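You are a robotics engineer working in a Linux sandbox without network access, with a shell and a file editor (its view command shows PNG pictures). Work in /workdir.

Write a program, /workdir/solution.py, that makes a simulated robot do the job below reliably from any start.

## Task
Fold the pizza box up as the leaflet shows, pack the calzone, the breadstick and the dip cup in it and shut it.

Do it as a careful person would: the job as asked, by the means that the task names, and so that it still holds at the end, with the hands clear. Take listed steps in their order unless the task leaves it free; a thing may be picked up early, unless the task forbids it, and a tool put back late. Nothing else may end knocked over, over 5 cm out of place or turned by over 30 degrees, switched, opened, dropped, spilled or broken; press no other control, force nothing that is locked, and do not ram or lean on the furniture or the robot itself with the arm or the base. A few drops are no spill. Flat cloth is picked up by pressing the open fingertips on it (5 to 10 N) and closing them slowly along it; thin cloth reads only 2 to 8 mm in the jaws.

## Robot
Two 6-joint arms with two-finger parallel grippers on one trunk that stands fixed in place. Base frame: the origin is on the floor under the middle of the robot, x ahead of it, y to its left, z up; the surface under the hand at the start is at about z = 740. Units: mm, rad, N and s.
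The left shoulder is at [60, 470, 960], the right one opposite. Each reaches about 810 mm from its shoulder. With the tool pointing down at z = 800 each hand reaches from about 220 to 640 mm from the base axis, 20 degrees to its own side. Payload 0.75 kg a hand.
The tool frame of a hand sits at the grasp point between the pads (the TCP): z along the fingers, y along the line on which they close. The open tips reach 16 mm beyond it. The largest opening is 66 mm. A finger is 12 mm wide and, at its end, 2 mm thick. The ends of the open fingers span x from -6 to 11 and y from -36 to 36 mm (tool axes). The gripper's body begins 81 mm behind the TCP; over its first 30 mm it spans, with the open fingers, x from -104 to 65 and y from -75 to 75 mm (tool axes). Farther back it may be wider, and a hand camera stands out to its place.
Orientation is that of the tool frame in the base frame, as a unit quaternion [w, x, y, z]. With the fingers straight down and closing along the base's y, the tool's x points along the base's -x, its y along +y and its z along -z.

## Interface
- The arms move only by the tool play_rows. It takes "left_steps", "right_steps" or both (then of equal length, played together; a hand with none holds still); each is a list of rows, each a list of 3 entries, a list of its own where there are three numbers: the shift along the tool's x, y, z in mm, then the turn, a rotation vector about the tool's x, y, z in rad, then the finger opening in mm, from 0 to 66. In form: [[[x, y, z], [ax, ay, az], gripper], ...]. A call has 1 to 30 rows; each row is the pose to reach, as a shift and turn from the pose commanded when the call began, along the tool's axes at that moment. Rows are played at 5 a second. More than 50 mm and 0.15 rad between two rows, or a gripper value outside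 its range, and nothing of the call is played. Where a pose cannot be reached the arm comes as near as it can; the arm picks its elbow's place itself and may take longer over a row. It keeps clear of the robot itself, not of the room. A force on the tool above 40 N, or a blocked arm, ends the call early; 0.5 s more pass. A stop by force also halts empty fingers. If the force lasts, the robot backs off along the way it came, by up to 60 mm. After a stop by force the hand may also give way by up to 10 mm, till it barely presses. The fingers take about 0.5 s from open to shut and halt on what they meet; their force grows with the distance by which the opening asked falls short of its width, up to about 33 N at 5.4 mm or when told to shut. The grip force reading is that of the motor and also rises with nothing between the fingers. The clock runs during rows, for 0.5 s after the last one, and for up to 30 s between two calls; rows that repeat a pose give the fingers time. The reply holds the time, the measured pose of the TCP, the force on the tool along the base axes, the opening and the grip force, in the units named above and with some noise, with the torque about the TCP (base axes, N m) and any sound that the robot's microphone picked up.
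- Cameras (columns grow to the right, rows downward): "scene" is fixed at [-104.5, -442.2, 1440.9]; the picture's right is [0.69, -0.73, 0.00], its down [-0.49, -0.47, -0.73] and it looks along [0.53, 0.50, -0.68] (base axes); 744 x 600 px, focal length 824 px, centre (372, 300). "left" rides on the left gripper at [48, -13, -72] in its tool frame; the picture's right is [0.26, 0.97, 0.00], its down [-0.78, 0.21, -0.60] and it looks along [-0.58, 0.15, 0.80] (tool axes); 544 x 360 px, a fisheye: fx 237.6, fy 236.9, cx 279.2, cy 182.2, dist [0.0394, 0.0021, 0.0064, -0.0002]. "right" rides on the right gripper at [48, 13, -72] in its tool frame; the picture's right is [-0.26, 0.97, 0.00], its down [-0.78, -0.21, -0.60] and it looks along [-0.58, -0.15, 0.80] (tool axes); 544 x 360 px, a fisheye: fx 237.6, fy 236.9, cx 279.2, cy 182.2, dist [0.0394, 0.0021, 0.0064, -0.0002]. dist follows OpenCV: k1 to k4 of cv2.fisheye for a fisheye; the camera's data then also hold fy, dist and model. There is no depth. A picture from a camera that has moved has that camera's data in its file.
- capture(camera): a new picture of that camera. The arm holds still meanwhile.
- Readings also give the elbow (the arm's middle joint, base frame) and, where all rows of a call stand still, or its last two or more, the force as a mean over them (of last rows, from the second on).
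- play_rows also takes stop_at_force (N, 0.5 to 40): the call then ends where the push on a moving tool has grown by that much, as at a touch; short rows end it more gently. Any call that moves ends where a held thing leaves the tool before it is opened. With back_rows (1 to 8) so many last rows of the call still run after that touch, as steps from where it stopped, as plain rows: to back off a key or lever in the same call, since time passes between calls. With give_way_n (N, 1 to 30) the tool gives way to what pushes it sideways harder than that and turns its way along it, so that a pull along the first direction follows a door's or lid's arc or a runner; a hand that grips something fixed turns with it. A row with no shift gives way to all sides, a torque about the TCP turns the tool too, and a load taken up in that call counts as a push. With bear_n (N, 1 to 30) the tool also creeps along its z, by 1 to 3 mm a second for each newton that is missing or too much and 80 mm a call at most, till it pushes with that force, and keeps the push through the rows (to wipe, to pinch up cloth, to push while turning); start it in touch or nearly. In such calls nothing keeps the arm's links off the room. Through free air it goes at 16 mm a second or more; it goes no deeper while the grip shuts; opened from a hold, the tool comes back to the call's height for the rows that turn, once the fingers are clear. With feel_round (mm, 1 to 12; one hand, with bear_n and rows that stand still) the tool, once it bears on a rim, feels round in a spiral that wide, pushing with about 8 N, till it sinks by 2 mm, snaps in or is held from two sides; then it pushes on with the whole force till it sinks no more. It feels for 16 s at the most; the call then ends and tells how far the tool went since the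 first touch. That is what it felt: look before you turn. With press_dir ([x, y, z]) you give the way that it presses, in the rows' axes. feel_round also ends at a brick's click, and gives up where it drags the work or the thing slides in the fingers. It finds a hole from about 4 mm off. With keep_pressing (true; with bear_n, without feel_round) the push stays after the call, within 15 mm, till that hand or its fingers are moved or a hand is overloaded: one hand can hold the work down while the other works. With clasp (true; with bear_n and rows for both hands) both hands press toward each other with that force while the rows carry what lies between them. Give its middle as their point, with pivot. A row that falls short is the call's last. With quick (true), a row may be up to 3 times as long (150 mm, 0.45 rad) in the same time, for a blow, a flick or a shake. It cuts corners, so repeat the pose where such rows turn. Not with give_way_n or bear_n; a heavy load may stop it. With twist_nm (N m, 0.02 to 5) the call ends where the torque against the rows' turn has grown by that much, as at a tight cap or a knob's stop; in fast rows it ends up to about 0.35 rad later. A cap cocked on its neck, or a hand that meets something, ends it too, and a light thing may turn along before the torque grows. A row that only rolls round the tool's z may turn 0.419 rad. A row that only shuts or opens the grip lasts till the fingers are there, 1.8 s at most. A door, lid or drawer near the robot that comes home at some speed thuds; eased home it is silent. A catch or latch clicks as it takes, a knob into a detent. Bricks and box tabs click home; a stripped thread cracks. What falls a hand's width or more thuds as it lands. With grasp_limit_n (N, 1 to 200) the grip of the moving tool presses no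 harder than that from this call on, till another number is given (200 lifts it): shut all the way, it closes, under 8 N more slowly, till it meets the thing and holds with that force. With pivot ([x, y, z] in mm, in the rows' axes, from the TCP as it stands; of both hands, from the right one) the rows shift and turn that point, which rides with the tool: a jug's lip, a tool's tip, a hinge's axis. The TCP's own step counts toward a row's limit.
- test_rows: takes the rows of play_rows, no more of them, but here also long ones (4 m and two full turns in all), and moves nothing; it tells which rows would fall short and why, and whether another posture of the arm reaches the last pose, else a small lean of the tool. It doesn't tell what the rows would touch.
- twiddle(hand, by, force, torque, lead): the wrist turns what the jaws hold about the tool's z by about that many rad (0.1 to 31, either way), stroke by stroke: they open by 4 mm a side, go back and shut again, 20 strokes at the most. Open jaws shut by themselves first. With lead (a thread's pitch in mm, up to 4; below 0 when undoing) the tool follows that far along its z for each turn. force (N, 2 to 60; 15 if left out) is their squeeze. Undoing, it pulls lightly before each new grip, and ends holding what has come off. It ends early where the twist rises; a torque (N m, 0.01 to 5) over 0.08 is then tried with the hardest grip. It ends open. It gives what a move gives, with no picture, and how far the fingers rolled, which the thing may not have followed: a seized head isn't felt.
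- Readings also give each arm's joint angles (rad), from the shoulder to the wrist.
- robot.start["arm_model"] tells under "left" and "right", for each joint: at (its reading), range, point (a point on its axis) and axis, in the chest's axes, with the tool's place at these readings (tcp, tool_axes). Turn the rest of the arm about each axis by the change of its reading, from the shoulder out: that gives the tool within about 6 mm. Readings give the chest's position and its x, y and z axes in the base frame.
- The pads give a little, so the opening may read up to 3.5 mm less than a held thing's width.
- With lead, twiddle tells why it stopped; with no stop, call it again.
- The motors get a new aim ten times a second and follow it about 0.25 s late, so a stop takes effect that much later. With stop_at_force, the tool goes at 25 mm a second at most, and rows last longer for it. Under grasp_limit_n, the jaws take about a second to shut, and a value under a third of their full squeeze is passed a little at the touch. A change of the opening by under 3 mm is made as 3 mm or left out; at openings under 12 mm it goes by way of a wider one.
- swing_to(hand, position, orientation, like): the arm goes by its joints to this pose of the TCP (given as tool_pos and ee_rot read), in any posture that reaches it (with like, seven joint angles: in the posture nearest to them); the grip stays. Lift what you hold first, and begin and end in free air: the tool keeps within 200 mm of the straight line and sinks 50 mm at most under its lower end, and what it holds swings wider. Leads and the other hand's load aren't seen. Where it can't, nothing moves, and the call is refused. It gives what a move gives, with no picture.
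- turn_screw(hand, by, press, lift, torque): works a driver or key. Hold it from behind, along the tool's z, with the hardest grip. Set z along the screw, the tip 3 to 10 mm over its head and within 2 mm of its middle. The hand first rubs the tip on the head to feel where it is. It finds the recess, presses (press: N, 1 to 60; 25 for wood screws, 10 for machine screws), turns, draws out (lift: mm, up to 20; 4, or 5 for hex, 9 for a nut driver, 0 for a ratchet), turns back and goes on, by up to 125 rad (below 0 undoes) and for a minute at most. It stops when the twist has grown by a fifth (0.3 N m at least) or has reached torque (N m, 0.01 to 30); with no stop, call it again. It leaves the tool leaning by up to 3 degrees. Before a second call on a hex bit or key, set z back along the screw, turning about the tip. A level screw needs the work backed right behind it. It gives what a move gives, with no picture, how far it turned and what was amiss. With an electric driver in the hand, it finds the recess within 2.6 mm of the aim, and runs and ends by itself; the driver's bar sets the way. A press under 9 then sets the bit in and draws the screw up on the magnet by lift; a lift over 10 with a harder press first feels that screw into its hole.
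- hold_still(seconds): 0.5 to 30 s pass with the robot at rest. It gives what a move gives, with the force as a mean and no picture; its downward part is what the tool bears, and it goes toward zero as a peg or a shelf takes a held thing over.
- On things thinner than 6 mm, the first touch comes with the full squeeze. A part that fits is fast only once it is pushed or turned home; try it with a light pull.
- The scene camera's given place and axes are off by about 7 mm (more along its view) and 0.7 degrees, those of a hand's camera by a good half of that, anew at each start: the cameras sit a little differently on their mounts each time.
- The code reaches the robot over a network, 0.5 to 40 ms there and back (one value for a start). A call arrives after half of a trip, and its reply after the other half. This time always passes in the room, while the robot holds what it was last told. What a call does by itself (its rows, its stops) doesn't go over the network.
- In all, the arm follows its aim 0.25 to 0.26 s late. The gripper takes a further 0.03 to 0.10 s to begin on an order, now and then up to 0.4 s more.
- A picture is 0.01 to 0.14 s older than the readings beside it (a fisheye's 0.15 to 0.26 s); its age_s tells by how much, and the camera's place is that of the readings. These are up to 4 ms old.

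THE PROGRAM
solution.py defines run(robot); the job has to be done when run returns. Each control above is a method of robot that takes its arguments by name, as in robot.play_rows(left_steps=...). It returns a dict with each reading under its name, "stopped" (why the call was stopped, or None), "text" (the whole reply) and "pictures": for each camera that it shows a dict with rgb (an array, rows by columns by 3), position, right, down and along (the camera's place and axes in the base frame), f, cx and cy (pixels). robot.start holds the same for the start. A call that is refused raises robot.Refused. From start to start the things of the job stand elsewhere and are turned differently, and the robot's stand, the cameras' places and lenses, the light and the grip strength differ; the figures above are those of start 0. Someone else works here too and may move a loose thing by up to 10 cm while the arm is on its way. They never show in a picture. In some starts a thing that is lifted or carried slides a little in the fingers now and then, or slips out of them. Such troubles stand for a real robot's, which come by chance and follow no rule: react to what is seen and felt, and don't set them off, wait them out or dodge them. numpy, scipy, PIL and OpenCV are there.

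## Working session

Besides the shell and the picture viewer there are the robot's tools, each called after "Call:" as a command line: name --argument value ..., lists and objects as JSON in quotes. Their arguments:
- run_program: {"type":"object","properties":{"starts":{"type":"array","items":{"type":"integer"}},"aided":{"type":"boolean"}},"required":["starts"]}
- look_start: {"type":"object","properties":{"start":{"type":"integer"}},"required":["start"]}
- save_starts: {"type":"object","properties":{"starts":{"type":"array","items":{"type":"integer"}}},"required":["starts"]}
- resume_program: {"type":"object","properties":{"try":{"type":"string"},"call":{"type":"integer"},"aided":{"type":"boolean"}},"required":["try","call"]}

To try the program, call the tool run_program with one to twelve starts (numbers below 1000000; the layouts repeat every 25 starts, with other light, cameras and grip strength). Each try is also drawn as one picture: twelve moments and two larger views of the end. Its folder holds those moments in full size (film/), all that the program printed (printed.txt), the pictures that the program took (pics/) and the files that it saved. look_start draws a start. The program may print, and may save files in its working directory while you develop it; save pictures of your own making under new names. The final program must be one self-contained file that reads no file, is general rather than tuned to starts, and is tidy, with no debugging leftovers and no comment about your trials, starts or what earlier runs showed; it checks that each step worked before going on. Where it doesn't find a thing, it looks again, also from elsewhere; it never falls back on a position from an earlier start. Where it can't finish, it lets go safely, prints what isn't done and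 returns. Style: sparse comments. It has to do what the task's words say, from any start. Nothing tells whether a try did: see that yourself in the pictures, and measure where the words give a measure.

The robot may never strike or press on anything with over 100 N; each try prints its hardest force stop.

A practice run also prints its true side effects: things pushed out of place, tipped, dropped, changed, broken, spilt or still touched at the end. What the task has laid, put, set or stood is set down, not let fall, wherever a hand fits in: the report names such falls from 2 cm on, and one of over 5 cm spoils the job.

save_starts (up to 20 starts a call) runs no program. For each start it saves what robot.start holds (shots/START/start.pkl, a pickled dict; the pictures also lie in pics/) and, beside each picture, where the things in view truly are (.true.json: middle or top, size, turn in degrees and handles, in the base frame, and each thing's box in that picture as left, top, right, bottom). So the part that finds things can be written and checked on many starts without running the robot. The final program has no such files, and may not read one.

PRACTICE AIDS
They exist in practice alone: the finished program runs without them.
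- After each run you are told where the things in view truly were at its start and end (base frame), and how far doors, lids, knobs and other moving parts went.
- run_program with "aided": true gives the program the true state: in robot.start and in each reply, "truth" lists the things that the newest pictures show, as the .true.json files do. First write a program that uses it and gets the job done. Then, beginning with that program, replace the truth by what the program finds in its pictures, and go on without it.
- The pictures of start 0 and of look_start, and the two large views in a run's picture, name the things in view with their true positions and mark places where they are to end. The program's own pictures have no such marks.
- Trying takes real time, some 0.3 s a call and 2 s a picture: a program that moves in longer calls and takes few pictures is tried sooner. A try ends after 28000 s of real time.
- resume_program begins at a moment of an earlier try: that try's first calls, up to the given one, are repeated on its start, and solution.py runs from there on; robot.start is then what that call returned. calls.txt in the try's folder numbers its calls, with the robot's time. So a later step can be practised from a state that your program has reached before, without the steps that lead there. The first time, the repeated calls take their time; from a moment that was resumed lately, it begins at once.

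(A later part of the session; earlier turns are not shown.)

Call:
resume_program --try "runs/030_start0" --call 19 --aided true

```text
start 0: the program crashed; ended at 111 s after 37 calls; force stops 1, the hardest at 45 N; side effects: wp box is still touched; picture: runs/033_start0/film.png
truly, at the start (base frame, mm): pizza box middle [416.0, 110.0, 741.0], turned 11.0 degrees; calzone middle [398.0, -261.0, 761.0], turned -55.0 degrees; pizza box inside top [416.0, 111.0, 743.0], turned 11.0 degrees; breadstick middle [474.0, -222.0, 760.0], turned -68.0 degrees; dip cup middle [545.0, -185.0, 762.0], turned -52.0 degrees; pizza box left side middle [306.0, 88.0, 741.0], turned to 0.0 degrees (shut 90.0, open 0.0); pizza box left front ear middle [329.0, -27.0, 741.0], turned to -0.0 degrees (shut 90.0, open 0.0); pizza box front wall middle [439.0, -5.0, 741.0], turned to -0.0 degrees (shut 90.0, open 0.0); pizza box wall top middle [445.0, -34.0, 741.0], turned to -0.0 degrees (shut 90.0, open 0.0); serving board middle [474.0, -222.0, 745.0], turned -62.0 degrees; pizza box left back ear middle [284.0, 202.0, 741.0], turned to 0.0 degrees (shut 90.0, open 0.0); pizza box inner wall middle [450.0, -62.0, 741.0], turned to 0.0 degrees (shut 90.0, open 0.0); pizza box back wall middle [394.0, 225.0, 741.0], turned to -0.0 degrees (shut 90.0, open 0.0); pizza box right side middle [526.0, 132.0, 741.0], turned to 0.0 degrees (shut 90.0, open 0.0); pizza box right front ear middle [549.0, 16.0, 741.0], turned to -0.0 degrees (shut 90.0, open 0.0); pizza box right back ear middle [503.0, 246.0, 741.0], turned to 0.0 degrees (shut 90.0, open 0.0)
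truly, at the end (base frame, mm): pizza box middle [423.0, 182.0, 741.0], turned -3.0 degrees; calzone middle [398.0, -261.0, 761.0], turned -55.0 degrees; pizza box inside top [424.0, 184.0, 743.0], turned -3.0 degrees; breadstick middle [474.0, -222.0, 760.0], turned -68.0 degrees; dip cup middle [545.0, -185.0, 762.0], turned -52.0 degrees; pizza box front wall middle [417.0, 65.0, 741.0], turned to -0.0 degrees (shut 90.0, open 0.0); pizza box wall top middle [416.0, 36.0, 742.0], turned to 0.1 degrees (shut 90.0, open 0.0); pizza box left front ear middle [309.0, 70.0, 755.0], turned to 0.0 degrees (shut 90.0, open 0.0); pizza box left side middle [315.0, 187.0, 755.0], turned to 30.8 degrees (shut 90.0, open 0.0); pizza box inner wall middle [415.0, 8.0, 742.0], turned to -0.0 degrees (shut 90.0, open 0.0); pizza box right front ear middle [529.0, 59.0, 742.0], turned to 0.0 degrees (shut 90.0, open 0.0); pizza box right side middle [535.0, 176.0, 742.0], turned to 0.0 degrees (shut 90.0, open 0.0); pizza box left back ear middle [321.0, 304.0, 755.0], turned to 0.0 degrees (shut 90.0, open 0.0); pizza box back wall middle [429.0, 299.0, 742.0], turned to 0.0 degrees (shut 90.0, open 0.0); pizza box right back ear middle [541.0, 293.0, 742.0], turned to 0.1 degrees (shut 90.0, open 0.0); pizza box left lid wing middle [333.0, 419.0, 742.0], turned to 0.1 degrees (shut 90.0, open 0.0)
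truly, parts that move: pizza box left side turns from 90 (shut) to 0 (open) degrees: 0 at the start, 0 to 81.2 on the way, 30.8 at the end; pizza box left front ear turns from 90 (shut) to 0 (open) degrees: -0 at the start, -0 to -0 on the way, 0 at the end; pizza box front wall turns from 90 (shut) to 0 (open) degrees: -0 at the start, -0 to 0.4 on the way, -0 at the end; pizza box wall top turns from 90 (shut) to 0 (open) degrees: -0 at the start, -0 to 0.2 on the way, 0.1 at the end; pizza box left back ear turns from 90 (shut) to 0 (open) degrees: 0 at the start, 0 to 0 on the way, 0 at the end; pizza box inner wall turns from 90 (shut) to 0 (open) degrees: 0 at the start, 0 to 0 on the way, -0 at the end; pizza box back wall turns from 90 (shut) to 0 (open) degrees: -0 at the start, -0 to 0.1 on the way, 0 at the end; pizza box right side turns from 90 (shut) to 0 (open) degrees: 0 at the start, 0 to 0.2 on the way, 0 at the end
ls=27 iw=-0
back l e [-1.  0.  0.] F [ 3. -6.  5.] w 64.0 0 [388, 185, 741] 2  
probe l e [-0.  1.  0.] F [-6.  2. 23.] w 45.6 13 [387, 185, 741] 1  
tilt l e [-4.  1.  2.] F [-14.   8.  28.] w 41.0 12 [387, 184, 741] 1  ls=81
back l e [-1. -1.  0.] F [ 3. -7.  4.] w 64.0 0 [390, 183, 741] 1  l=-0 ls=38
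near side (0, 0, 1) l e [-0. -1. -0.] F [ 1. -1. -6.] w 64.0 0 [390, 183, 742] 1  
press l e [-0.  1. -0.] F [ 5. -2. 20.] w 64.3 1 [390, 183, 741] 1  
sq l e [-3.  0. -0.] F [ 7. -3. 11.] w 53.2 8 [387, 183, 741] 1  
tilt l e [-16.   2. -18.] F [ 2. -1.  6.] w 0.0 16 [385, 183, 741] 1  
back l e [-1.  0. -0.] F [-8.  5. 15.] w 64.3 1 [384, 184, 741] 1  
probe l e [-3. -0. -0.] F [-0.  1.  9.] w 37.5 3 [386, 183, 741] 1  rs=-0
tilt l e [-10.   1. -12.] F [ 3. -2. 12.] w 0.0 26 [383, 184, 741] 2  
back l e [-1.  0. -0.] F [-8.  5. 14.] w 64.3 0 [382, 185, 742] 2  rs=0
far side (0, 0, -1) l e [-1.  1. -2.] F [ 2. -1. -5.] w 64.0 0 [382, 185, 742] 2  
hold r e [-2.  1. -1.] F [-1. -3. 24.] w 5.4 0 [383, 185, 741] 2  
ODD {'stopped in row 8 (left hand)': 'the force on the tool passed its limit at 45 N (the readings are from after the stop); the commanded pose is now the measured one'}
near side (10, 13) [-0.4 -0.2 -0.9] l e [0. 0. 0.] F [-0. -1.  4.] w 0.0 0 [383, 185, 741] 2  ls=10
end l e [ 2. -0.  4.] F [ 1. -2. -6.] w 0.8 0 [423, 182, 741] -3  ls=31 fw=-0
solution.py:12: RuntimeWarning: invalid value encountered in divide
  return v / np.linalg.norm(v)
solution.py:481: RuntimeWarning: invalid value encountered in subtract
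  weight = np.exp((depth - depth.max()) / 0.5)
solution.py:483: RuntimeWarning: invalid value encountered in multiply
  T[:3, 3] -= F[:3, 2] * (depth.max() + clear)
Traceback (most recent call last):
  File "solution.py", line 710, in run
    g.walls()
    ~~~~~~~^^
  File "solution.py", line 693, in walls
    self.sweep(L, name, 137, [(abs(a - 10) / 200, a) for a in (10, 40, 65)])
    ~~~~~~~~~~^^^^^^^^^^^^^^^^^^^^^^^^^^^^^^^^^^^^^^^^^^^^^^^^^^^^^^^^^^^^^^
  File "solution.py", line 617, in sweep
    way = self.plan(arm, ways, steps, f"fold the {name}", [name])
  File "solution.py", line 572, in plan
    raise Stuck(f"the {arm.name} arm finds no way to {what}")
<run_path>.Stuck: the left arm finds no way to fold the far side
```

```bash
cd /workdir; ls; wc -l src/*.py
```

```text
__pycache__
a_.py
avg.py
last.sh
mk.sh
mont.py
pics
rect.py
runs
shots
solution.py
src
start0
t1.py
t2.py
t3.py
t4.py
tools.py
v
  261 src/arm.py
   88 src/box.py
  108 src/box2.py
   44 src/dev.py
   20 src/e1.py
   16 src/e10.py
    8 src/e11.py
   13 src/e12.py
   22 src/e13.py
    7 src/e14.py
   37 src/e2.py
   25 src/e3.py
   19 src/e4.py
   24 src/e5.py
   27 src/e6.py
   51 src/e7.py
   19 src/e8.py
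    5 src/e9.py
  195 src/f1.py
  117 src/kin.py
  112 src/kin2.py
   76 src/motion0.py
  139 src/motion1.py
  187 src/motion2.py
  170 src/ops.py
 1790 total
```

```bash
cd /workdir; cat src/kin2.py src/arm.py
```

```text
import numpy as np
import cv2
from scipy.spatial.distance import cdist
from scipy.spatial.transform import Rotation

X, Y, Z = np.eye(3)
rad, deg = np.radians, np.degrees


def unit(v):
    v = np.asarray(v, float)
    return v / np.linalg.norm(v)


def turn(vector):
    return cv2.Rodrigues(np.asarray(vector, float))[0]


def turn_of(R):
    return Rotation.from_matrix(R).as_rotvec()


def cross(a, b):
    return np.array([a[1] * b[2] - a[2] * b[1], a[2] * b[0] - a[0] * b[2], a[0] * b[1] - a[1] * b[0]])


def pose(p=(0, 0, 0), R=None):
    T = np.eye(4)
    T[:3, 3] = p
    if R is not None:
        T[:3, :3] = R
    return T


def inv(T):
    return pose(-T[:3, :3].T @ T[:3, 3], T[:3, :3].T)


def apply(T, points):
    return np.asarray(points, float) @ T[:3, :3].T + T[:3, 3]


def about(point, axis, angle):
    R = turn(np.asarray(axis, float) * angle)
    return pose(np.asarray(point, float) - R @ point, R)


def axes(z, y):
    z = unit(z)
    y = unit(y - z * np.dot(y, z))
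    return np.column_stack([cross(y, z), y, z])


def blend(A, B, s):
    R = A[:3, :3] @ turn(s * turn_of(A[:3, :3].T @ B[:3, :3]))
    return pose(A[:3, 3] + s * (B[:3, 3] - A[:3, 3]), R)


def gap(A, B):
    return np.linalg.norm(A[:3, 3] - B[:3, 3]), np.linalg.norm(turn_of(A[:3, :3].T @ B[:3, :3]))


class Chain:
    """Kinematics of one arm, from the robot's arm model."""

    def __init__(self, model, chest):
        used = [i for i, a in enumerate(model["axis"]) if np.linalg.norm(a) > 0.5]
        self.used = used
        self.limits = np.array(model["range"])[used]
        point = np.array(model["point"])[used] + chest
        axis = np.array(model["axis"])[used]
        self.shoulder = point[1]
        self.upper = np.linalg.norm(point[2] - point[1])
        self.fore = np.linalg.norm(point[4] - point[2])
        self.hand = np.linalg.norm(np.array(model["tcp"]) + chest - point[4])
        self.bend = np.arccos((point[2] - point[1])[2] / self.upper) - model["at"][1]
        self.sign = np.sign(axis[0][2])

    def links(self, q):
        """Elbow, wrist, tool pose and the joints' axes."""
        R0 = turn(Z * self.sign * q[0])
        elbow = self.shoulder + R0 @ turn(Y * (q[1] + self.bend)) @ Z * self.upper
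        R2 = R0 @ turn(Y * (q[1] + q[2]))
        wrist = elbow + R2[:, 2] * self.fore
        R3 = R2 @ turn(Z * self.sign * q[3])
        R = R3 @ turn(Y * q[4]) @ turn(Z * self.sign * q[5])
        axis = [Z * self.sign, R0[:, 1], R0[:, 1], R2[:, 2] * self.sign, R3[:, 1], R[:, 2] * self.sign]
        return elbow, wrist, pose(wrist + R[:, 2] * self.hand, R), np.array(axis)

    def tool(self, q):
        return self.links(q)[2]

    def jacobian(self, q):
        elbow, wrist, T, axis = self.links(q)
        point = np.array([self.shoulder, self.shoulder, elbow, wrist, wrist, wrist])
        return np.vstack([np.cross(axis, T[:3, 3] - point).T, axis.T])

    def solve(self, T):
        """The elbow-up joint angles that reach T, or None."""
        d = T[:3, 3] - T[:3, 2] * self.hand - self.shoulder
        reach = np.linalg.norm(d)
        if not 150 < reach < self.upper + self.fore - 1:
            return None
        heading = np.arctan2(d[1], d[0])
        lean = np.arccos(d[2] / reach)
        a = np.arccos((self.upper ** 2 + reach ** 2 - self.fore ** 2) / (2 * self.upper * reach))
        b = np.arccos((self.fore ** 2 + reach ** 2 - self.upper ** 2) / (2 * self.fore * reach))
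        W = (turn(Z * heading) @ turn(Y * (lean + b))).T @ T[:3, :3]
        return np.array([self.sign * heading, lean - a - self.bend, a + b + self.bend,
                         self.sign * np.arctan2(W[1, 2], W[0, 2]),
                         np.arccos(np.clip(W[2, 2], -1, 1)),
                         self.sign * np.arctan2(W[2, 1], -W[2, 0])])
STIFFNESS = np.array([75, 300, 310, 58, 115, 12]) * 1000
TIP = np.array([2.5, 0, 16])
PLATFORM = (175, 833)
BODY = np.array([(0, -52, -97, 27), (0, 52, -97, 27), (0, -18, -103, 32), (0, 18, -103, 32), (-79, 0, -105, 29),
                 (-45, 0, -115, 26), (48, 0, -82, 22), (0, 0, -135, 38), (0, 0, -168, 36), (0, 0, -200, 38)], float)
KNUCKLES = np.array([14, 26, 40, 56, 74])


class Stuck(Exception):
    pass


class Step:
    """A tool pose with its opening, the force to exert at a point of the tool, and the box's shape by then."""

    def __init__(self, T, width, push=(0, 0, 0), point=TIP, box=None):
        self.T, self.width, self.box = T, width, box
        self.push, self.point = np.array(push, float), np.array(point, float)

    def toward(self, other, s):
        point = self.point + s * (other.point - self.point)
        T = blend(self.T @ pose(self.point), other.T @ pose(other.point), s) @ pose(-point)
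        return Step(T, self.width + s * (other.width - self.width), self.push + s * (other.push - self.push), point)

    def moved(self, shift=(0, 0, 0), width=None, push=(0, 0, 0)):
        return Step(pose(shift) @ self.T, self.width if width is None else width, push, self.point, self.box)


def finger(p, R, width, side=0, push=(0, 0, 0), order=None):
    """The step that puts one fingertip (or the middle between them) at p."""
    point = TIP + Y * side * width / 2
    return Step(pose(p - R @ point, R), width if order is None else order, push, point)


def corner(p, R, width, push=(0, 0, 0)):
    """The step that puts the lowest corner of the fingertips at p."""
    lowest = np.clip(-8 * R[2, :2], -1, 1) * [6, width / 2 + 2]
    point = TIP + np.r_[lowest, 0]
    return Step(pose(p - R @ point, R), width, push, point)


def leaning(heading, tilt, roll=0):
    """Tool axes with the wrist leaning toward a heading; the jaws are level at roll 0 and 180."""
    d = np.array([np.cos(rad(heading)), np.sin(rad(heading)), 0])
    return axes(-Z * np.cos(rad(tilt)) - d * np.sin(rad(tilt)), cross(d, Z)) @ turn(Z * rad(roll))


class Arm:
    def __init__(self, start, name):
        self.name = name
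        self.chain = Chain(start["arm_model"][name], np.array(start["chest position"]))
        self.offset = np.zeros(6)
        self.low = np.maximum(self.chain.limits[:, 0], [-9, -9, 0.3, -9, 0.2, -9])
        self.high = np.minimum(self.chain.limits[:, 1], [9, 9, 9, 9, 2.1, 9])
        self.side = np.zeros(6)
        self.read(start)
        self.step = Step(self.at, 66)
        self.sync()

    def read(self, reply):
        w, x, y, z = reply[self.name + "_ee_rot"]
        self.q = np.array(reply[self.name + "_joint angles"])[self.chain.used]
        self.raw = pose(reply[self.name + "_tool_pos"], Rotation.from_quat([x, y, z, w]).as_matrix())
        self.force = np.array(reply[self.name + "_wrist_force"])
        self.width = reply[self.name + "_width"]
        self.squeeze = reply[self.name + "_gripper_force"]

    def placed(self, offset):
        return self.chain.tool(self.q + offset) @ inv(self.chain.tool(self.q)) @ self.raw

    @property
    def at(self):
        return self.placed(self.offset)

    def sync(self):
        self.step = Step(self.at, self.step.width)
        self.aim = self.strain = self.q + self.offset
        self.command, self.anchored = self.raw, False

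    def room(self, q):
        """How far the joints are from their limits."""
        return min((q - self.offset - self.low).min(), (self.high - q + self.offset).min())

    def balls(self, q, width):
        """Spheres that cover the fingers, the hand and the arm."""
        elbow, wrist, T, _ = self.chain.links(q)
        s = np.r_[KNUCKLES, KNUCKLES]
        side = np.repeat([-1, 1], len(KNUCKLES))
        fingers = np.column_stack([2.5 - 0.055 * s, side * (width / 2 + 0.2 * s), 16 - s, 4.5 + 0.19 * s])
        hand = np.vstack([fingers, BODY])
        links = [a + (b - a) * k for a, b in ((wrist, elbow), (elbow, self.chain.shoulder)) for k in np.arange(1, 7) / 6]
        return np.vstack([apply(T, hand[:, :3]), links]), np.r_[hand[:, 3], np.full(len(links), 42)]

    def lead(self, step):
        """The pose to command so that the soft arm ends in the step, with its force."""
        q = self.chain.solve(step.T)
        if q is None or np.abs(q - self.aim).max() > 0.9:
            raise Stuck(f"the {self.name} arm cannot reach {step.T[:3, 3].round()}")
        elbow, wrist, T, axis = self.chain.links(q)
        pivot = np.array([self.chain.shoulder] * 2 + [elbow] + [wrist] * 3)
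        bend = np.cross(apply(T, step.point) - pivot, step.push)
        bend = np.sum(axis * bend, 1) / STIFFNESS
        load = np.sum(axis * np.cross(wrist + 90 * T[:3, 2] - pivot, -Z), 1) / 1000
        strain = q + 0.05 * bend
        self.side = np.clip(self.side + (strain - self.strain) / 0.001, -1, 1)
        self.aim, self.step, self.strain = q, step, strain
        sag = load * [0, 0.041, 0.027, 0.11, 0.04, 0]
        rub = np.array([0.0016, 0.004 + 0.021 * abs(load[1]), 0.007, 0.0036, 0.0037, 0.0035])
        return self.chain.tool(q - self.offset - sag + bend + rub * self.side)

    def line(self, goals, pace=25, angle=0.1):
        a, steps = self.step, []
        for b in goals:
            d, t = gap(a.T, b.T)
            n = int(max(d / pace, t / angle, np.linalg.norm(b.push - a.push) / 6)) + 1
            steps += [a.toward(b, (i + 1) / n) for i in range(n)]
            a = b
        return steps


class Rig:
    """Moves both arms, clear of each other and of the room."""

    def __init__(self, robot):
        self.robot = robot
        self.left, self.right = Arm(robot.start, "left"), Arm(robot.start, "right")
        self.box = None
        self.behind = 560
        self.loose = np.empty((0, 4))
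        self.heard = ""

    def other(self, arm):
        return self.right if arm is self.left else self.left

    def take(self, reply):
        self.left.read(reply)
        self.right.read(reply)

    def anchor(self, arm):
        """Make the commanded pose known again; rows are counted from it."""
        x, y, z, w = Rotation.from_matrix(arm.command[:3, :3]).as_quat()
        try:
            self.take(self.robot.swing_to(hand=arm.name, position=arm.command[:3, 3].tolist(), orientation=[w, x, y, z]))
            arm.anchored = True
        except self.robot.Refused:
            pass

    def play(self, plans, **options):
        """Play steps on one or both arms; False if that was cut short."""
        rows, last = [], {arm: arm.command for arm in plans}
        for j in range(max(map(len, plans.values()))):
            steps = {arm: plan[min(j, len(plan) - 1)] for arm, plan in plans.items()}
            poses = {arm: arm.lead(step) for arm, step in steps.items()}
            n = int(max(np.max(np.array(gap(last[arm], poses[arm])) / (48, 0.145)) for arm in plans)) + 1
            rows += [{arm: (blend(last[arm], poses[arm], (i + 1) / n), steps[arm].width) for arm in plans} for i in range(n)]
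            last = poses
        for i in range(0, len(rows), 30):
            part, call = rows[i:i + 30], {}
            for arm in plans:
                moves = [(inv(arm.command) @ row[arm][0], row[arm][1]) for row in part]
                call[arm.name + "_steps"] = [[D[:3, 3].tolist(), turn_of(D[:3, :3]).tolist(), float(np.clip(width, 0, 66))]
                                             for D, width in moves]
                arm.command = part[-1][arm][0]
            reply = self.robot.play_rows(**call, **options)
            self.take(reply)
            if reply["stopped"] or any("out of reach" in key for key in reply):
                for arm in plans:
                    arm.sync()
                return False
        return True

    def go(self, arm, *goals, pace=25, angle=0.1, **options):
        return self.play({arm: arm.line(goals, pace, angle)}, **options)

    def grip(self, arm, width, rows=3, **options):
        return self.play({arm: [arm.step.moved(width=width, push=arm.step.push)] * rows}, **options)

    def clearance(self, arm, q, width, box=None, touch=(), beside=None):
        """The least room to spare around the arm, in mm; the fingers may touch the named panels."""
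        centre, radius = arm.balls(q, width)
        n = 2 * len(KNUCKLES)
        x, z = centre[:, 0], centre[:, 2]
        out = np.column_stack([x - PLATFORM[0], z - PLATFORM[1]])
        platform = np.linalg.norm(np.maximum(out, 0), axis=1) + np.minimum(out.max(1), 0)
        leaflet = (self.behind + 0.75 * (z - TABLE) - x) * 0.8
        room = [(platform - radius).min() - 4, (leaflet - radius).min(), (z - radius)[n:].min() - TABLE - 8]
        if beside is None:
            beside = self.other(arm).balls(self.other(arm).aim, self.other(arm).step.width)
        room.append((cdist(centre, beside[0]) - radius[:, None] - beside[1]).min() - 10)
        if len(self.loose):
            room.append((cdist(centre, self.loose[:, :3]) - radius[:, None] - self.loose[:, 3]).min() - 4)
        box = box or self.box
        if box is not None and len(box.raised()[0]):
            points, names = box.raised()
            apart = cdist(centre[:n + len(BODY)], points) - radius[:n + len(BODY), None]
            apart[n:] -= 5
            apart[:n, np.isin(names, touch)] = np.inf
            room.append(apart.min())
        return min(room)

    def merit(self, arm, steps, touch=(), beside=None):
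        """How comfortably the arm can go through the steps; below zero it cannot."""
        merit, last = 1.0, None
        for step in steps:
            q = arm.chain.solve(step.T)
            if q is None or last is not None and np.abs(q - last).max() > 2:
                return -9
            merit, last = min(merit, (arm.room(q) - 0.03) / 0.15), q
            if merit < 0:
                return merit - 1
        for step in steps:
            merit = min(merit, self.clearance(arm, arm.chain.solve(step.T), step.width, step.box, touch, beside) / 15)
            if merit < -1:
                break
        return merit

    def choose(self, arm, ways, steps_of, touch=(), beside=None):
        """Of (cost, way) pairs, the way with the best merit for its cost; None if none is possible."""
        best, found = -np.inf, None
        for cost, way in sorted(ways, key=lambda pair: pair[0]):
            if 1 - cost <= best:
                break
            merit = self.merit(arm, steps_of(way), touch, beside)
            if merit >= 0 and merit - cost > best:
                best, found = merit - cost, way
        return found

    def route(self, arm, goal, width):
        """Joint postures that lead to the goal through free air."""
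        def between(a, b, fine=1.0):
            n = int(np.abs((b - a) / [0.045, 0.045, 0.045, 0.09, 0.09, 0.11]).max() * fine) + 1
            return [a + (b - a) * (i + 1) / n for i in range(n)]

        def free(a, b):
            return all(self.clearance(arm, q, width) >= least and arm.chain.tool(q)[2, 3] > floor for q in between(a, b, 0.8))

        start = arm.aim
        least = min(10, self.clearance(arm, start, width) - 2, self.clearance(arm, goal, width) - 2)
        floor = min(TABLE + 70, arm.chain.tool(start)[2, 3] - 4, arm.chain.tool(goal)[2, 3] - 4)
        if free(start, goal):
            return between(start, goal)
        random = np.random.default_rng(0)
        for spread in np.linspace(0.1, 1, 150):
            lift = spread * random.normal([-0.3, -0.5, 0.1, 0, 0, 0], [0.3, 0.25, 0.25, 0.3, 0.3, 0.3])
            share = random.uniform(0, 0.5)
            a, b = (np.clip(start + (goal - start) * s + lift, arm.low + 0.15, arm.high - 0.15) for s in (share, 1 - share))
            if free(start, a) and free(b, goal) and free(a, b):
                return between(start, a) + between(a, b) + between(b, goal)
        raise Stuck(f"the {self.name} arm finds no free way")

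    def travel(self, arm, goal):
        q = arm.chain.solve(goal.T)
        if q is None:
            raise Stuck(f"the {arm.name} arm cannot reach {goal.T[:3, 3].round()}")
        for _ in range(3):
            if not arm.anchored:
                self.anchor(arm)
            path = self.route(arm, q, max(goal.width, arm.step.width))
            if self.play({arm: [Step(arm.chain.tool(p), goal.width) for p in path]}) and arm.anchored:
                return
        raise Stuck(f"the {arm.name} arm is held up on its way")
```

```bash
cd /workdir; cat src/box2.py src/dev.py src/ops.py src/e14.py; cat mk.sh last.sh
```

```text
TABLE = 740.0
CARD = 3.0


def mirrored(half):
    return half + [(-x, y) for x, y in half[::-1]]


def blank():
    """Each panel's parent, outward direction, crease distance and outline on the flat blank."""
    panels = {
        "base": (None, (0, 0), 0, mirrored([(86.5, -91.5), (86.5, 91.5)])),
        "front": ("base", (0, -1), 91.5, mirrored([(86.5, -142.6), (86.5, -91.5)])),
        "top": ("front", (0, -1), 142.6, mirrored([(83.8, -149.4), (83.8, -142.6)])),
        "inner": ("top", (0, -1), 149.4, mirrored([(80.8, -198.7), (83.8, -149.4)])),
        "back": ("base", (0, 1), 91.5, mirrored([(86.5, 91.5), (86.5, 142.8)])),
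        "lid": ("back", (0, 1), 142.8, mirrored([(82, 142.8), (82, 316.2)])),
        "flap": ("lid", (0, 1), 316.2, mirrored([(77.4, 316.2), (65.5, 358.4)])),
    }
    for s, n in ((-1, "near "), (1, "far ")):
        for name, parent, out, crease, outline in (
            ("side", "base", (s, 0), 86.5, [(86.5, -88.2), (137.6, -88.2), (137.6, 88.2), (86.5, 88.2)]),
            ("front ear", n + "side", (0, -1), 88.2,
             [(88.5, -148), (125.7, -148), (135.7, -128.2), (135.7, -88.2), (88.5, -88.2)]),
            ("back ear", n + "side", (0, 1), 88.2,
             [(88.5, 88.2), (135.7, 88.2), (135.7, 126.8), (125.7, 146.6), (88.5, 146.6)]),
            ("wing", "lid", (s, 0), 82,
             [(82, 147), (94.6, 152.6), (105.9, 163.4), (115.7, 178.2), (125.1, 196.6), (125.1, 292.3), (82, 309.4)]),
        ):
            panels[n + name] = (parent, out, crease, [(s * x, y) for x, y in outline[::s]])
    return {name: Panel(*p) for name, p in panels.items()}


class Panel:
    def __init__(self, parent, out, crease, outline):
        self.parent = parent
        self.out = np.array([*out, 0.0])
        self.along = np.cross(self.out, Z)
        self.hinge = self.out * crease + Z * CARD / 2
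        self.outline = np.array(outline, float)
        self.span = (self.outline @ self.out[:2]).max() - crease
        self.length = np.ptp(self.outline @ self.along[:2])
        edge = np.roll(self.outline, -1, 0) - self.outline
        self.normals = edge[:, ::-1] * [1, -1] / np.linalg.norm(edge, axis=1)[:, None]
        self.reach = np.sum(self.normals * self.outline, 1)
        rim = [a + e * s for a, e in zip(self.outline, edge) for s in np.arange(0, 1, 1 / (np.linalg.norm(e) // 9 + 1))]
        grid = np.mgrid[-140:140:20, -200:360:20].reshape(2, -1).T
        cloud = np.vstack([rim, grid[self.covers(grid, -5)]])
        self.cloud = np.column_stack([cloud, np.full(len(cloud), CARD / 2)])

    def point(self, across, radius, height=0.0):
        """A point of the flat blank: along the crease (as x or y), out from it and above the underside."""
        return np.abs(self.along) * across + self.hinge + self.out * radius + Z * (height - CARD / 2)

    def covers(self, points, margin=0.0):
        return np.all(points[..., :2] @ self.normals.T - self.reach < margin, -1)


PANELS = blank()


class Box:
    def __init__(self, place, angles=None):
        self.place = place
        self.angles = {name: 0.0 for name in PANELS} | (angles or {})
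        self.frames, self.cloud = {}, None

    def bent(self, angles):
        return Box(self.place, self.angles | angles)

    def frame(self, name):
        """From the flat blank to the room, for one panel."""
        panel = PANELS[name]
        if panel.parent is None:
            return self.place
        if name not in self.frames:
            self.frames[name] = self.frame(panel.parent) @ about(panel.hinge, panel.along, rad(self.angles[name]))
        return self.frames[name]

    def raised(self):
        """Points on the panels that stand off the table, and the panel of each."""
        if self.cloud is None:
            points = np.vstack([apply(self.frame(name), panel.cloud) for name, panel in PANELS.items()])
            names = np.concatenate([[name] * len(panel.cloud) for name, panel in PANELS.items()])
            high = points[:, 2] > TABLE + 8
            self.cloud = points[high], names[high]
        return self.cloud


def finger_points(width):
    """Points on the edges of both fingers, in the tool frame."""
    s = np.arange(0, 60, 1.5)
    return np.vstack([np.column_stack([x, side * (width / 2 + y), 16 - s])
                      for x in (-3.5 - 0.28 * s, 8.5 + 0.17 * s) for y in (0.1 * s, 2 + 0.38 * s) for side in (-1, 1)])


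def against(box, name, across, radius, R, width=0, clear=0.0, torque=0.0):
    """The step in which the fingers touch a panel's outer face, with their tips at the given spot."""
    panel, F = PANELS[name], box.frame(name)
    T = pose(apply(F, panel.point(across, radius)) - R @ TIP, R)
    points = finger_points(width)
    flat = apply(inv(F) @ T, points)
    depth = np.where(panel.covers(flat, 0.5), flat[:, 2], -np.inf)
    weight = np.exp((depth - depth.max()) / 0.5)
    weight /= weight.sum()
    T[:3, 3] -= F[:3, 2] * (depth.max() + clear)
    lever = max((weight @ flat - panel.hinge) @ panel.out, 20)
    return Step(T, width, F[:3, 2] * torque / lever, weight @ points, box)
np.set_printoptions(suppress=True, precision=1, linewidth=200)
TRUE_NAMES = {"front wall": "front", "wall top": "top", "inner wall": "inner", "back wall": "back", "lid flap": "flap"}


class Eyes(Rig):
    def __init__(self, robot):
        self.things, self._old = {}, set()
        super().__init__(robot)
        self.left.offset = np.array([-1, .6, -.7, 1.8, 3.3, -2.2]) * 0.01
        self.right.offset = np.array([1.3, .3, 0, -2.8, -.4, -.4]) * 0.01
        self.note(robot.start)
        for arm in (self.left, self.right):
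            arm.sync(); arm.step.width = arm.width
        self.behind = 590

    def take(self, r):
        super().take(r)
        self.note(r)
        odd = {key: v for key, v in r.items() if " " in key and not any(w in key for w in ("joint angles", "chest", "allow a turn", "stops so far", "mean force"))}
        odd.update({key: v for key, v in r.items() if "sound" in key or "hear" in key})
        if odd: print("ODD", str(odd)[:200])

    def note(self, r):
        self.things.update({t["name"].replace("pizza box", "").strip(): t for t in r.get("truth", [])})

    def true_box(self):
        b = self.things[""]
        return Box(pose([b["centre"][0], b["centre"][1], 740], turn(Z * rad(b["yaw"]))),
                   {TRUE_NAMES.get(n, n).replace("left", "near").replace("right", "far").replace("lid wing", "wing"): t["now"] for n, t in self.things.items() if "now" in t})

    def look(self, camera="scene"):
        self.note(self.robot.capture(camera=camera))
        self.box = self.true_box()
        self.loose = np.array([[*t["centre"], 20 if n == "breadstick" else 30] for n, t in self.things.items() if n in ("calzone", "breadstick", "dip cup")]).reshape(-1, 4)

    def truth(self):
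        b = self.things[""]
        s = ["".join(w[0] for w in n.split()).replace("fl", "fl") + "=%.0f" % t["now"] for n, t in self.things.items() if "now" in t]
        old, self._old = self._old, set(s)
        return f"{b['centre']} {b['yaw']} {b['tilt'] or ''}".replace(".0", "") + " " + " ".join(x for x in s if x not in old and not (not old and x[-2:] in ("=0", "-0")))

    def show(self, h, tag=""):
        s = h.step
        print(tag, h.name[0], "e", (apply(h.at, s.point) - apply(s.T, s.point)).round(), "F", h.force.round(), "w", h.width, round(h.squeeze), self.truth())
def crease_torque(name, angle):
    return PANELS[name].length * (1.1 + 0.016 * angle)


def leans(headings, tilts, rolls=(0, 90, 180, 270)):
    return [(tilt, heading, leaning(heading, tilt, roll))
            for tilt in tilts for heading in headings for roll in (rolls if tilt else rolls[:1])]


class Pinch:
    """Poses in which one finger stands just inside a crease while the other bears on the panel's edge."""

    DEPTH = 8

    def __init__(self, box, name, across, lean, side):
        panel = PANELS[name]
        self.box, self.name, self.side = box, name, side
        self.out = box.place[:3, :3] @ panel.out
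        self.foot = apply(box.place, panel.point(across, -self.DEPTH, 1.5 + 6 * abs(np.sin(rad(lean)))))
        self.upright = turn(self.out * rad(lean)) @ axes(-Z, -side * self.out)

    def step(self, tilt, width, press=0, z=0, order=None, share=0, shove=0):
        R = turn(cross(self.out, Z) * rad(tilt)) @ self.upright
        step = finger(self.foot + Z * z, R, width, self.side, -Z * press - self.out * shove, order)
        step.point = step.point - Y * self.side * width * share
        return step

    def follow(self, arm):
        self.foot[:2] = apply(arm.at, TIP + Y * self.side * arm.width / 2)[:2]


class Folder(Eyes):
    def yaw(self):
        return deg(np.arctan2(self.box.place[1, 0], self.box.place[0, 0]))

    def plan(self, arm, ways, steps_of, what, touch=()):
        way = self.choose(arm, ways, steps_of, touch)
        if way is None:
            raise Stuck(f"the {arm.name} arm finds no way to {what}")
        return way

    def park(self, arm):
        side = np.sign(arm.chain.shoulder[1])
        self.travel(arm, Step(pose([330, side * 440, 960], axes(-Z, Y)), 40))

    def rise(self, arm, height=70):
        step = arm.step
        self.go(arm, step.moved(), step.moved(Z * height))

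    def press_ways(self, arm, spots):
        toward = -90 * arm.chain.sign + self.yaw()
        return [(cost + abs(heading - toward) / 150 + abs(tilt - 44) / 60, (spot, R))
                for cost, spot in spots for tilt, heading, R in leans(toward + np.arange(-45, 46, 15), (20, 32, 44, 50))]

    def hold(self, arm, spots, press=22):
        def steps(way):
            step = corner(apply(self.box.place, [*way[0], 2]), way[1], 6)
            return [step.moved(Z * 80), step]

        above, step = steps(self.plan(arm, self.press_ways(arm, spots), steps, "hold the box"))
        self.travel(arm, above)
        self.go(arm, step.moved(Z * 10))
        self.go(arm, step, step.moved(push=-Z * press), pace=5)
        self.show(arm, "hold")

    def sweep(self, arm, name, top, spots, overlaps=(13,)):
        """Push a standing panel over to the given angle with the shut fingers."""
        box, first = self.box, self.box.angles[name]
        last = max(first, 0.6 * (top - 16))

        def at(way, angle, clear=0, load=0):
            across, overlap, R = way
            radius = PANELS[name].span - overlap * (np.cos(rad(max(0, 110 - angle))) if "ear" not in name else 1)
            step = against(box.bent({name: angle}), name, across, radius, R, torque=load * crease_torque(name, angle))
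            back = -step.box.frame(name)[:3, 2]
            return step.moved(clear * unit(back * [1, 1, 0]), push=step.push)

        def steps(way):
            start, end = at(way, first, 12), at(way, last, 14)
            return [start.moved(Z * 65), start, at(way, (first + top) / 2), at(way, top), end, end.moved(Z * 65)]

        ways = [(cost + tilt / 120 + abs(overlap - overlaps[0]) / 60, (across, overlap, R)) for cost, across in spots for overlap in overlaps
                for tilt, _, R in leans(self.yaw() + np.arange(0, 360, 30), (0, 15, 28, 40), (0, 90, 180, 270))]
        way = self.plan(arm, ways, steps, f"fold the {name}", [name])
        above, start, _, _, end, away = steps(way)
        self.travel(arm, above)
        angles = np.linspace(first, top, int((top - first) / 20) + 2)
        self.go(arm, start, *[at(way, a, load=min(1, (a - first) / 25)) for a in angles], pace=12)
        self.show(arm, f"{name} {way[:2]} {way[2][:, 2].round(2)}")
        self.go(arm, *[at(way, a, load=0.3) for a in np.linspace(top, last, 5)[1:-1]], end, away, pace=20)
        self.look(arm.name)
        self.show(arm, "end")

    def pinch(self, arm, name, spots, stages=2, tilt=52, press=18, force=14, V=0):
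        """Fold a flat panel up with one hand."""
        show = self.show if V else lambda *a: None
        span = PANELS[name].span + Pinch.DEPTH
        wide = span + 5
        low = -deg(2.7 / wide)

        def steps(way):
            at = Pinch(self.box, name, *way).step
            return [at(low, wide, z=70), at(low, wide), at(tilt / 2, wide), at(tilt, span - 12)]

        ways = [(cost + abs(lean) / 25, (across, lean, side)) for cost, across in spots for lean in (0, -7, 7, -14, 14) for side in (1, -1)]
        way = self.plan(arm, ways, steps, f"lift the {name}", [name])
        pinch = Pinch(self.box, name, *way)
        at = pinch.step
        self.travel(arm, at(low, wide, z=70))
        self.go(arm, at(low, wide, z=15), at(low, wide, z=5))
        self.go(arm, at(low, wide, share=0.4), at(low, wide, 14, share=0.4), pace=10); show(arm, 'press')
        self.play({arm: [at(low, span - 1, press, order=0, share=0.3, shove=5)] * 6}, grasp_limit_n=7); show(arm, 'sq')
        rest = 0
        for stage in range(stages):
            width = arm.width
            self.go(arm, at(6, width - 1, press, order=0, shove=5), at(tilt, width - 5, press, order=0, shove=5), angle=0.12, grasp_limit_n=force); show(arm, 'tilt')
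            self.play({arm: [at(tilt, arm.width + 4, 12)]})
            self.go(arm, at(tilt - 10, wide, 12), at(0, wide, 12), angle=0.12); show(arm, 'back')
            if stage == stages - 1:
                break
            rest = 0.6 * (rest + tilt - 12)
            guess = Pinch.DEPTH + PANELS[name].span * np.cos(rad(rest)) - 2
            self.play({arm: [at(0, guess, press, order=0, shove=3)] * 6}); show(arm, 'probe')
        self.go(arm, at(0, wide), at(0, wide, z=75))
        self.look(arm.name); self.show(arm, f'{name} {way}')

    def drag(self, goal, spots, press=14):
        """Slide the box to a place with the fingertips of both hands."""
        start, plans = self.box.place, {}
        for arm in (self.left, self.right):
            def steps(way):
                first = corner(apply(start, [*way[0], 2]), way[1], 6)
                last = corner(apply(goal, [*way[0], 2]), way[1], 6)
                first.box, last.box = self.box, Box(goal, self.box.angles)
                return [first.moved(Z * 70), first, last, last.moved(Z * 70)]

            above, first, last, _ = steps(self.plan(arm, self.press_ways(arm, spots[arm.name]), steps, "slide the box"))
            self.travel(arm, above)
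            plans[arm] = first, last
        self.play({arm: arm.line([first.moved(Z * 8)]) for arm, (first, _) in plans.items()})
        self.play({arm: arm.line([first, first.moved(push=-Z * press)], 4) for arm, (first, _) in plans.items()})
        n = int(max(gap(first.T, last.T)[0] for first, last in plans.values()) / 8) + 2
        paths = {}
        for arm, (first, last) in plans.items():
            spot = apply(inv(start) @ first.T, first.point)
            points = [apply(blend(start, goal, s), spot) for s in np.linspace(0, 1, n)]
            push = press * (0.5 * unit(points[-1] - points[0] + 1e-6) - Z)
            paths[arm] = [first.moved(p - points[0], push=push) for p in points]
        self.play(paths)
        self.show(self.left, "drag"); self.show(self.right, "drag")
        self.play({arm: arm.line([arm.step.moved(), arm.step.moved(Z * 70)]) for arm in plans})
        self.look("left")

    def walls(self):
        L, R = self.left, self.right
        for name in ("near side", "far side"):
            self.pinch(L, name, [(abs(a) / 200, a) for a in (0, 30, 55, -30)], V=1)
        self.hold(R, [(0, (0, -70)), (0.3, (0, -110))])
        for name in ("near side", "far side"):
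            self.sweep(L, name, 137, [(abs(a - 10) / 200, a) for a in (10, 40, 65)])
        for name, s in (("near back ear", -1), ("far back ear", 1)):
            self.sweep(L, name, 150, [(0, s * 114)], (17, 25))
        self.rise(R, 30)
        self.hold(R, [(0, (0, -135)), (0.2, (0, -165))])
        for name, s in (("near front ear", -1), ("far front ear", 1)):
            self.sweep(L, name, 150, [(0, s * 114)], (17, 25))
        for name in ("near side", "far side"):
            self.sweep(L, name, 95, [(abs(a + 40) / 200, a) for a in (-40, -10, 20)])
        self.rise(R)
        self.park(R)
def run(robot):
    import time
    g = Folder(robot); L, R = g.left, g.right
    g.look()
    g.walls()
    g.pinch(L, "inner", [(0, 0)], stages=1, tilt=44, V=1)
    g.look(); g.show(L); print(time.process_time())
#!/bin/bash
cd /workdir; for f in "$@"; do cat src/$f.py; echo; echo; done > solution.py; python3 -m py_compile solution.py
#!/bin/bash
cd /workdir; d=$(ls -d runs/* | tail -1); echo $d; cut -c1-${1:-220} $d/printed.txt
```

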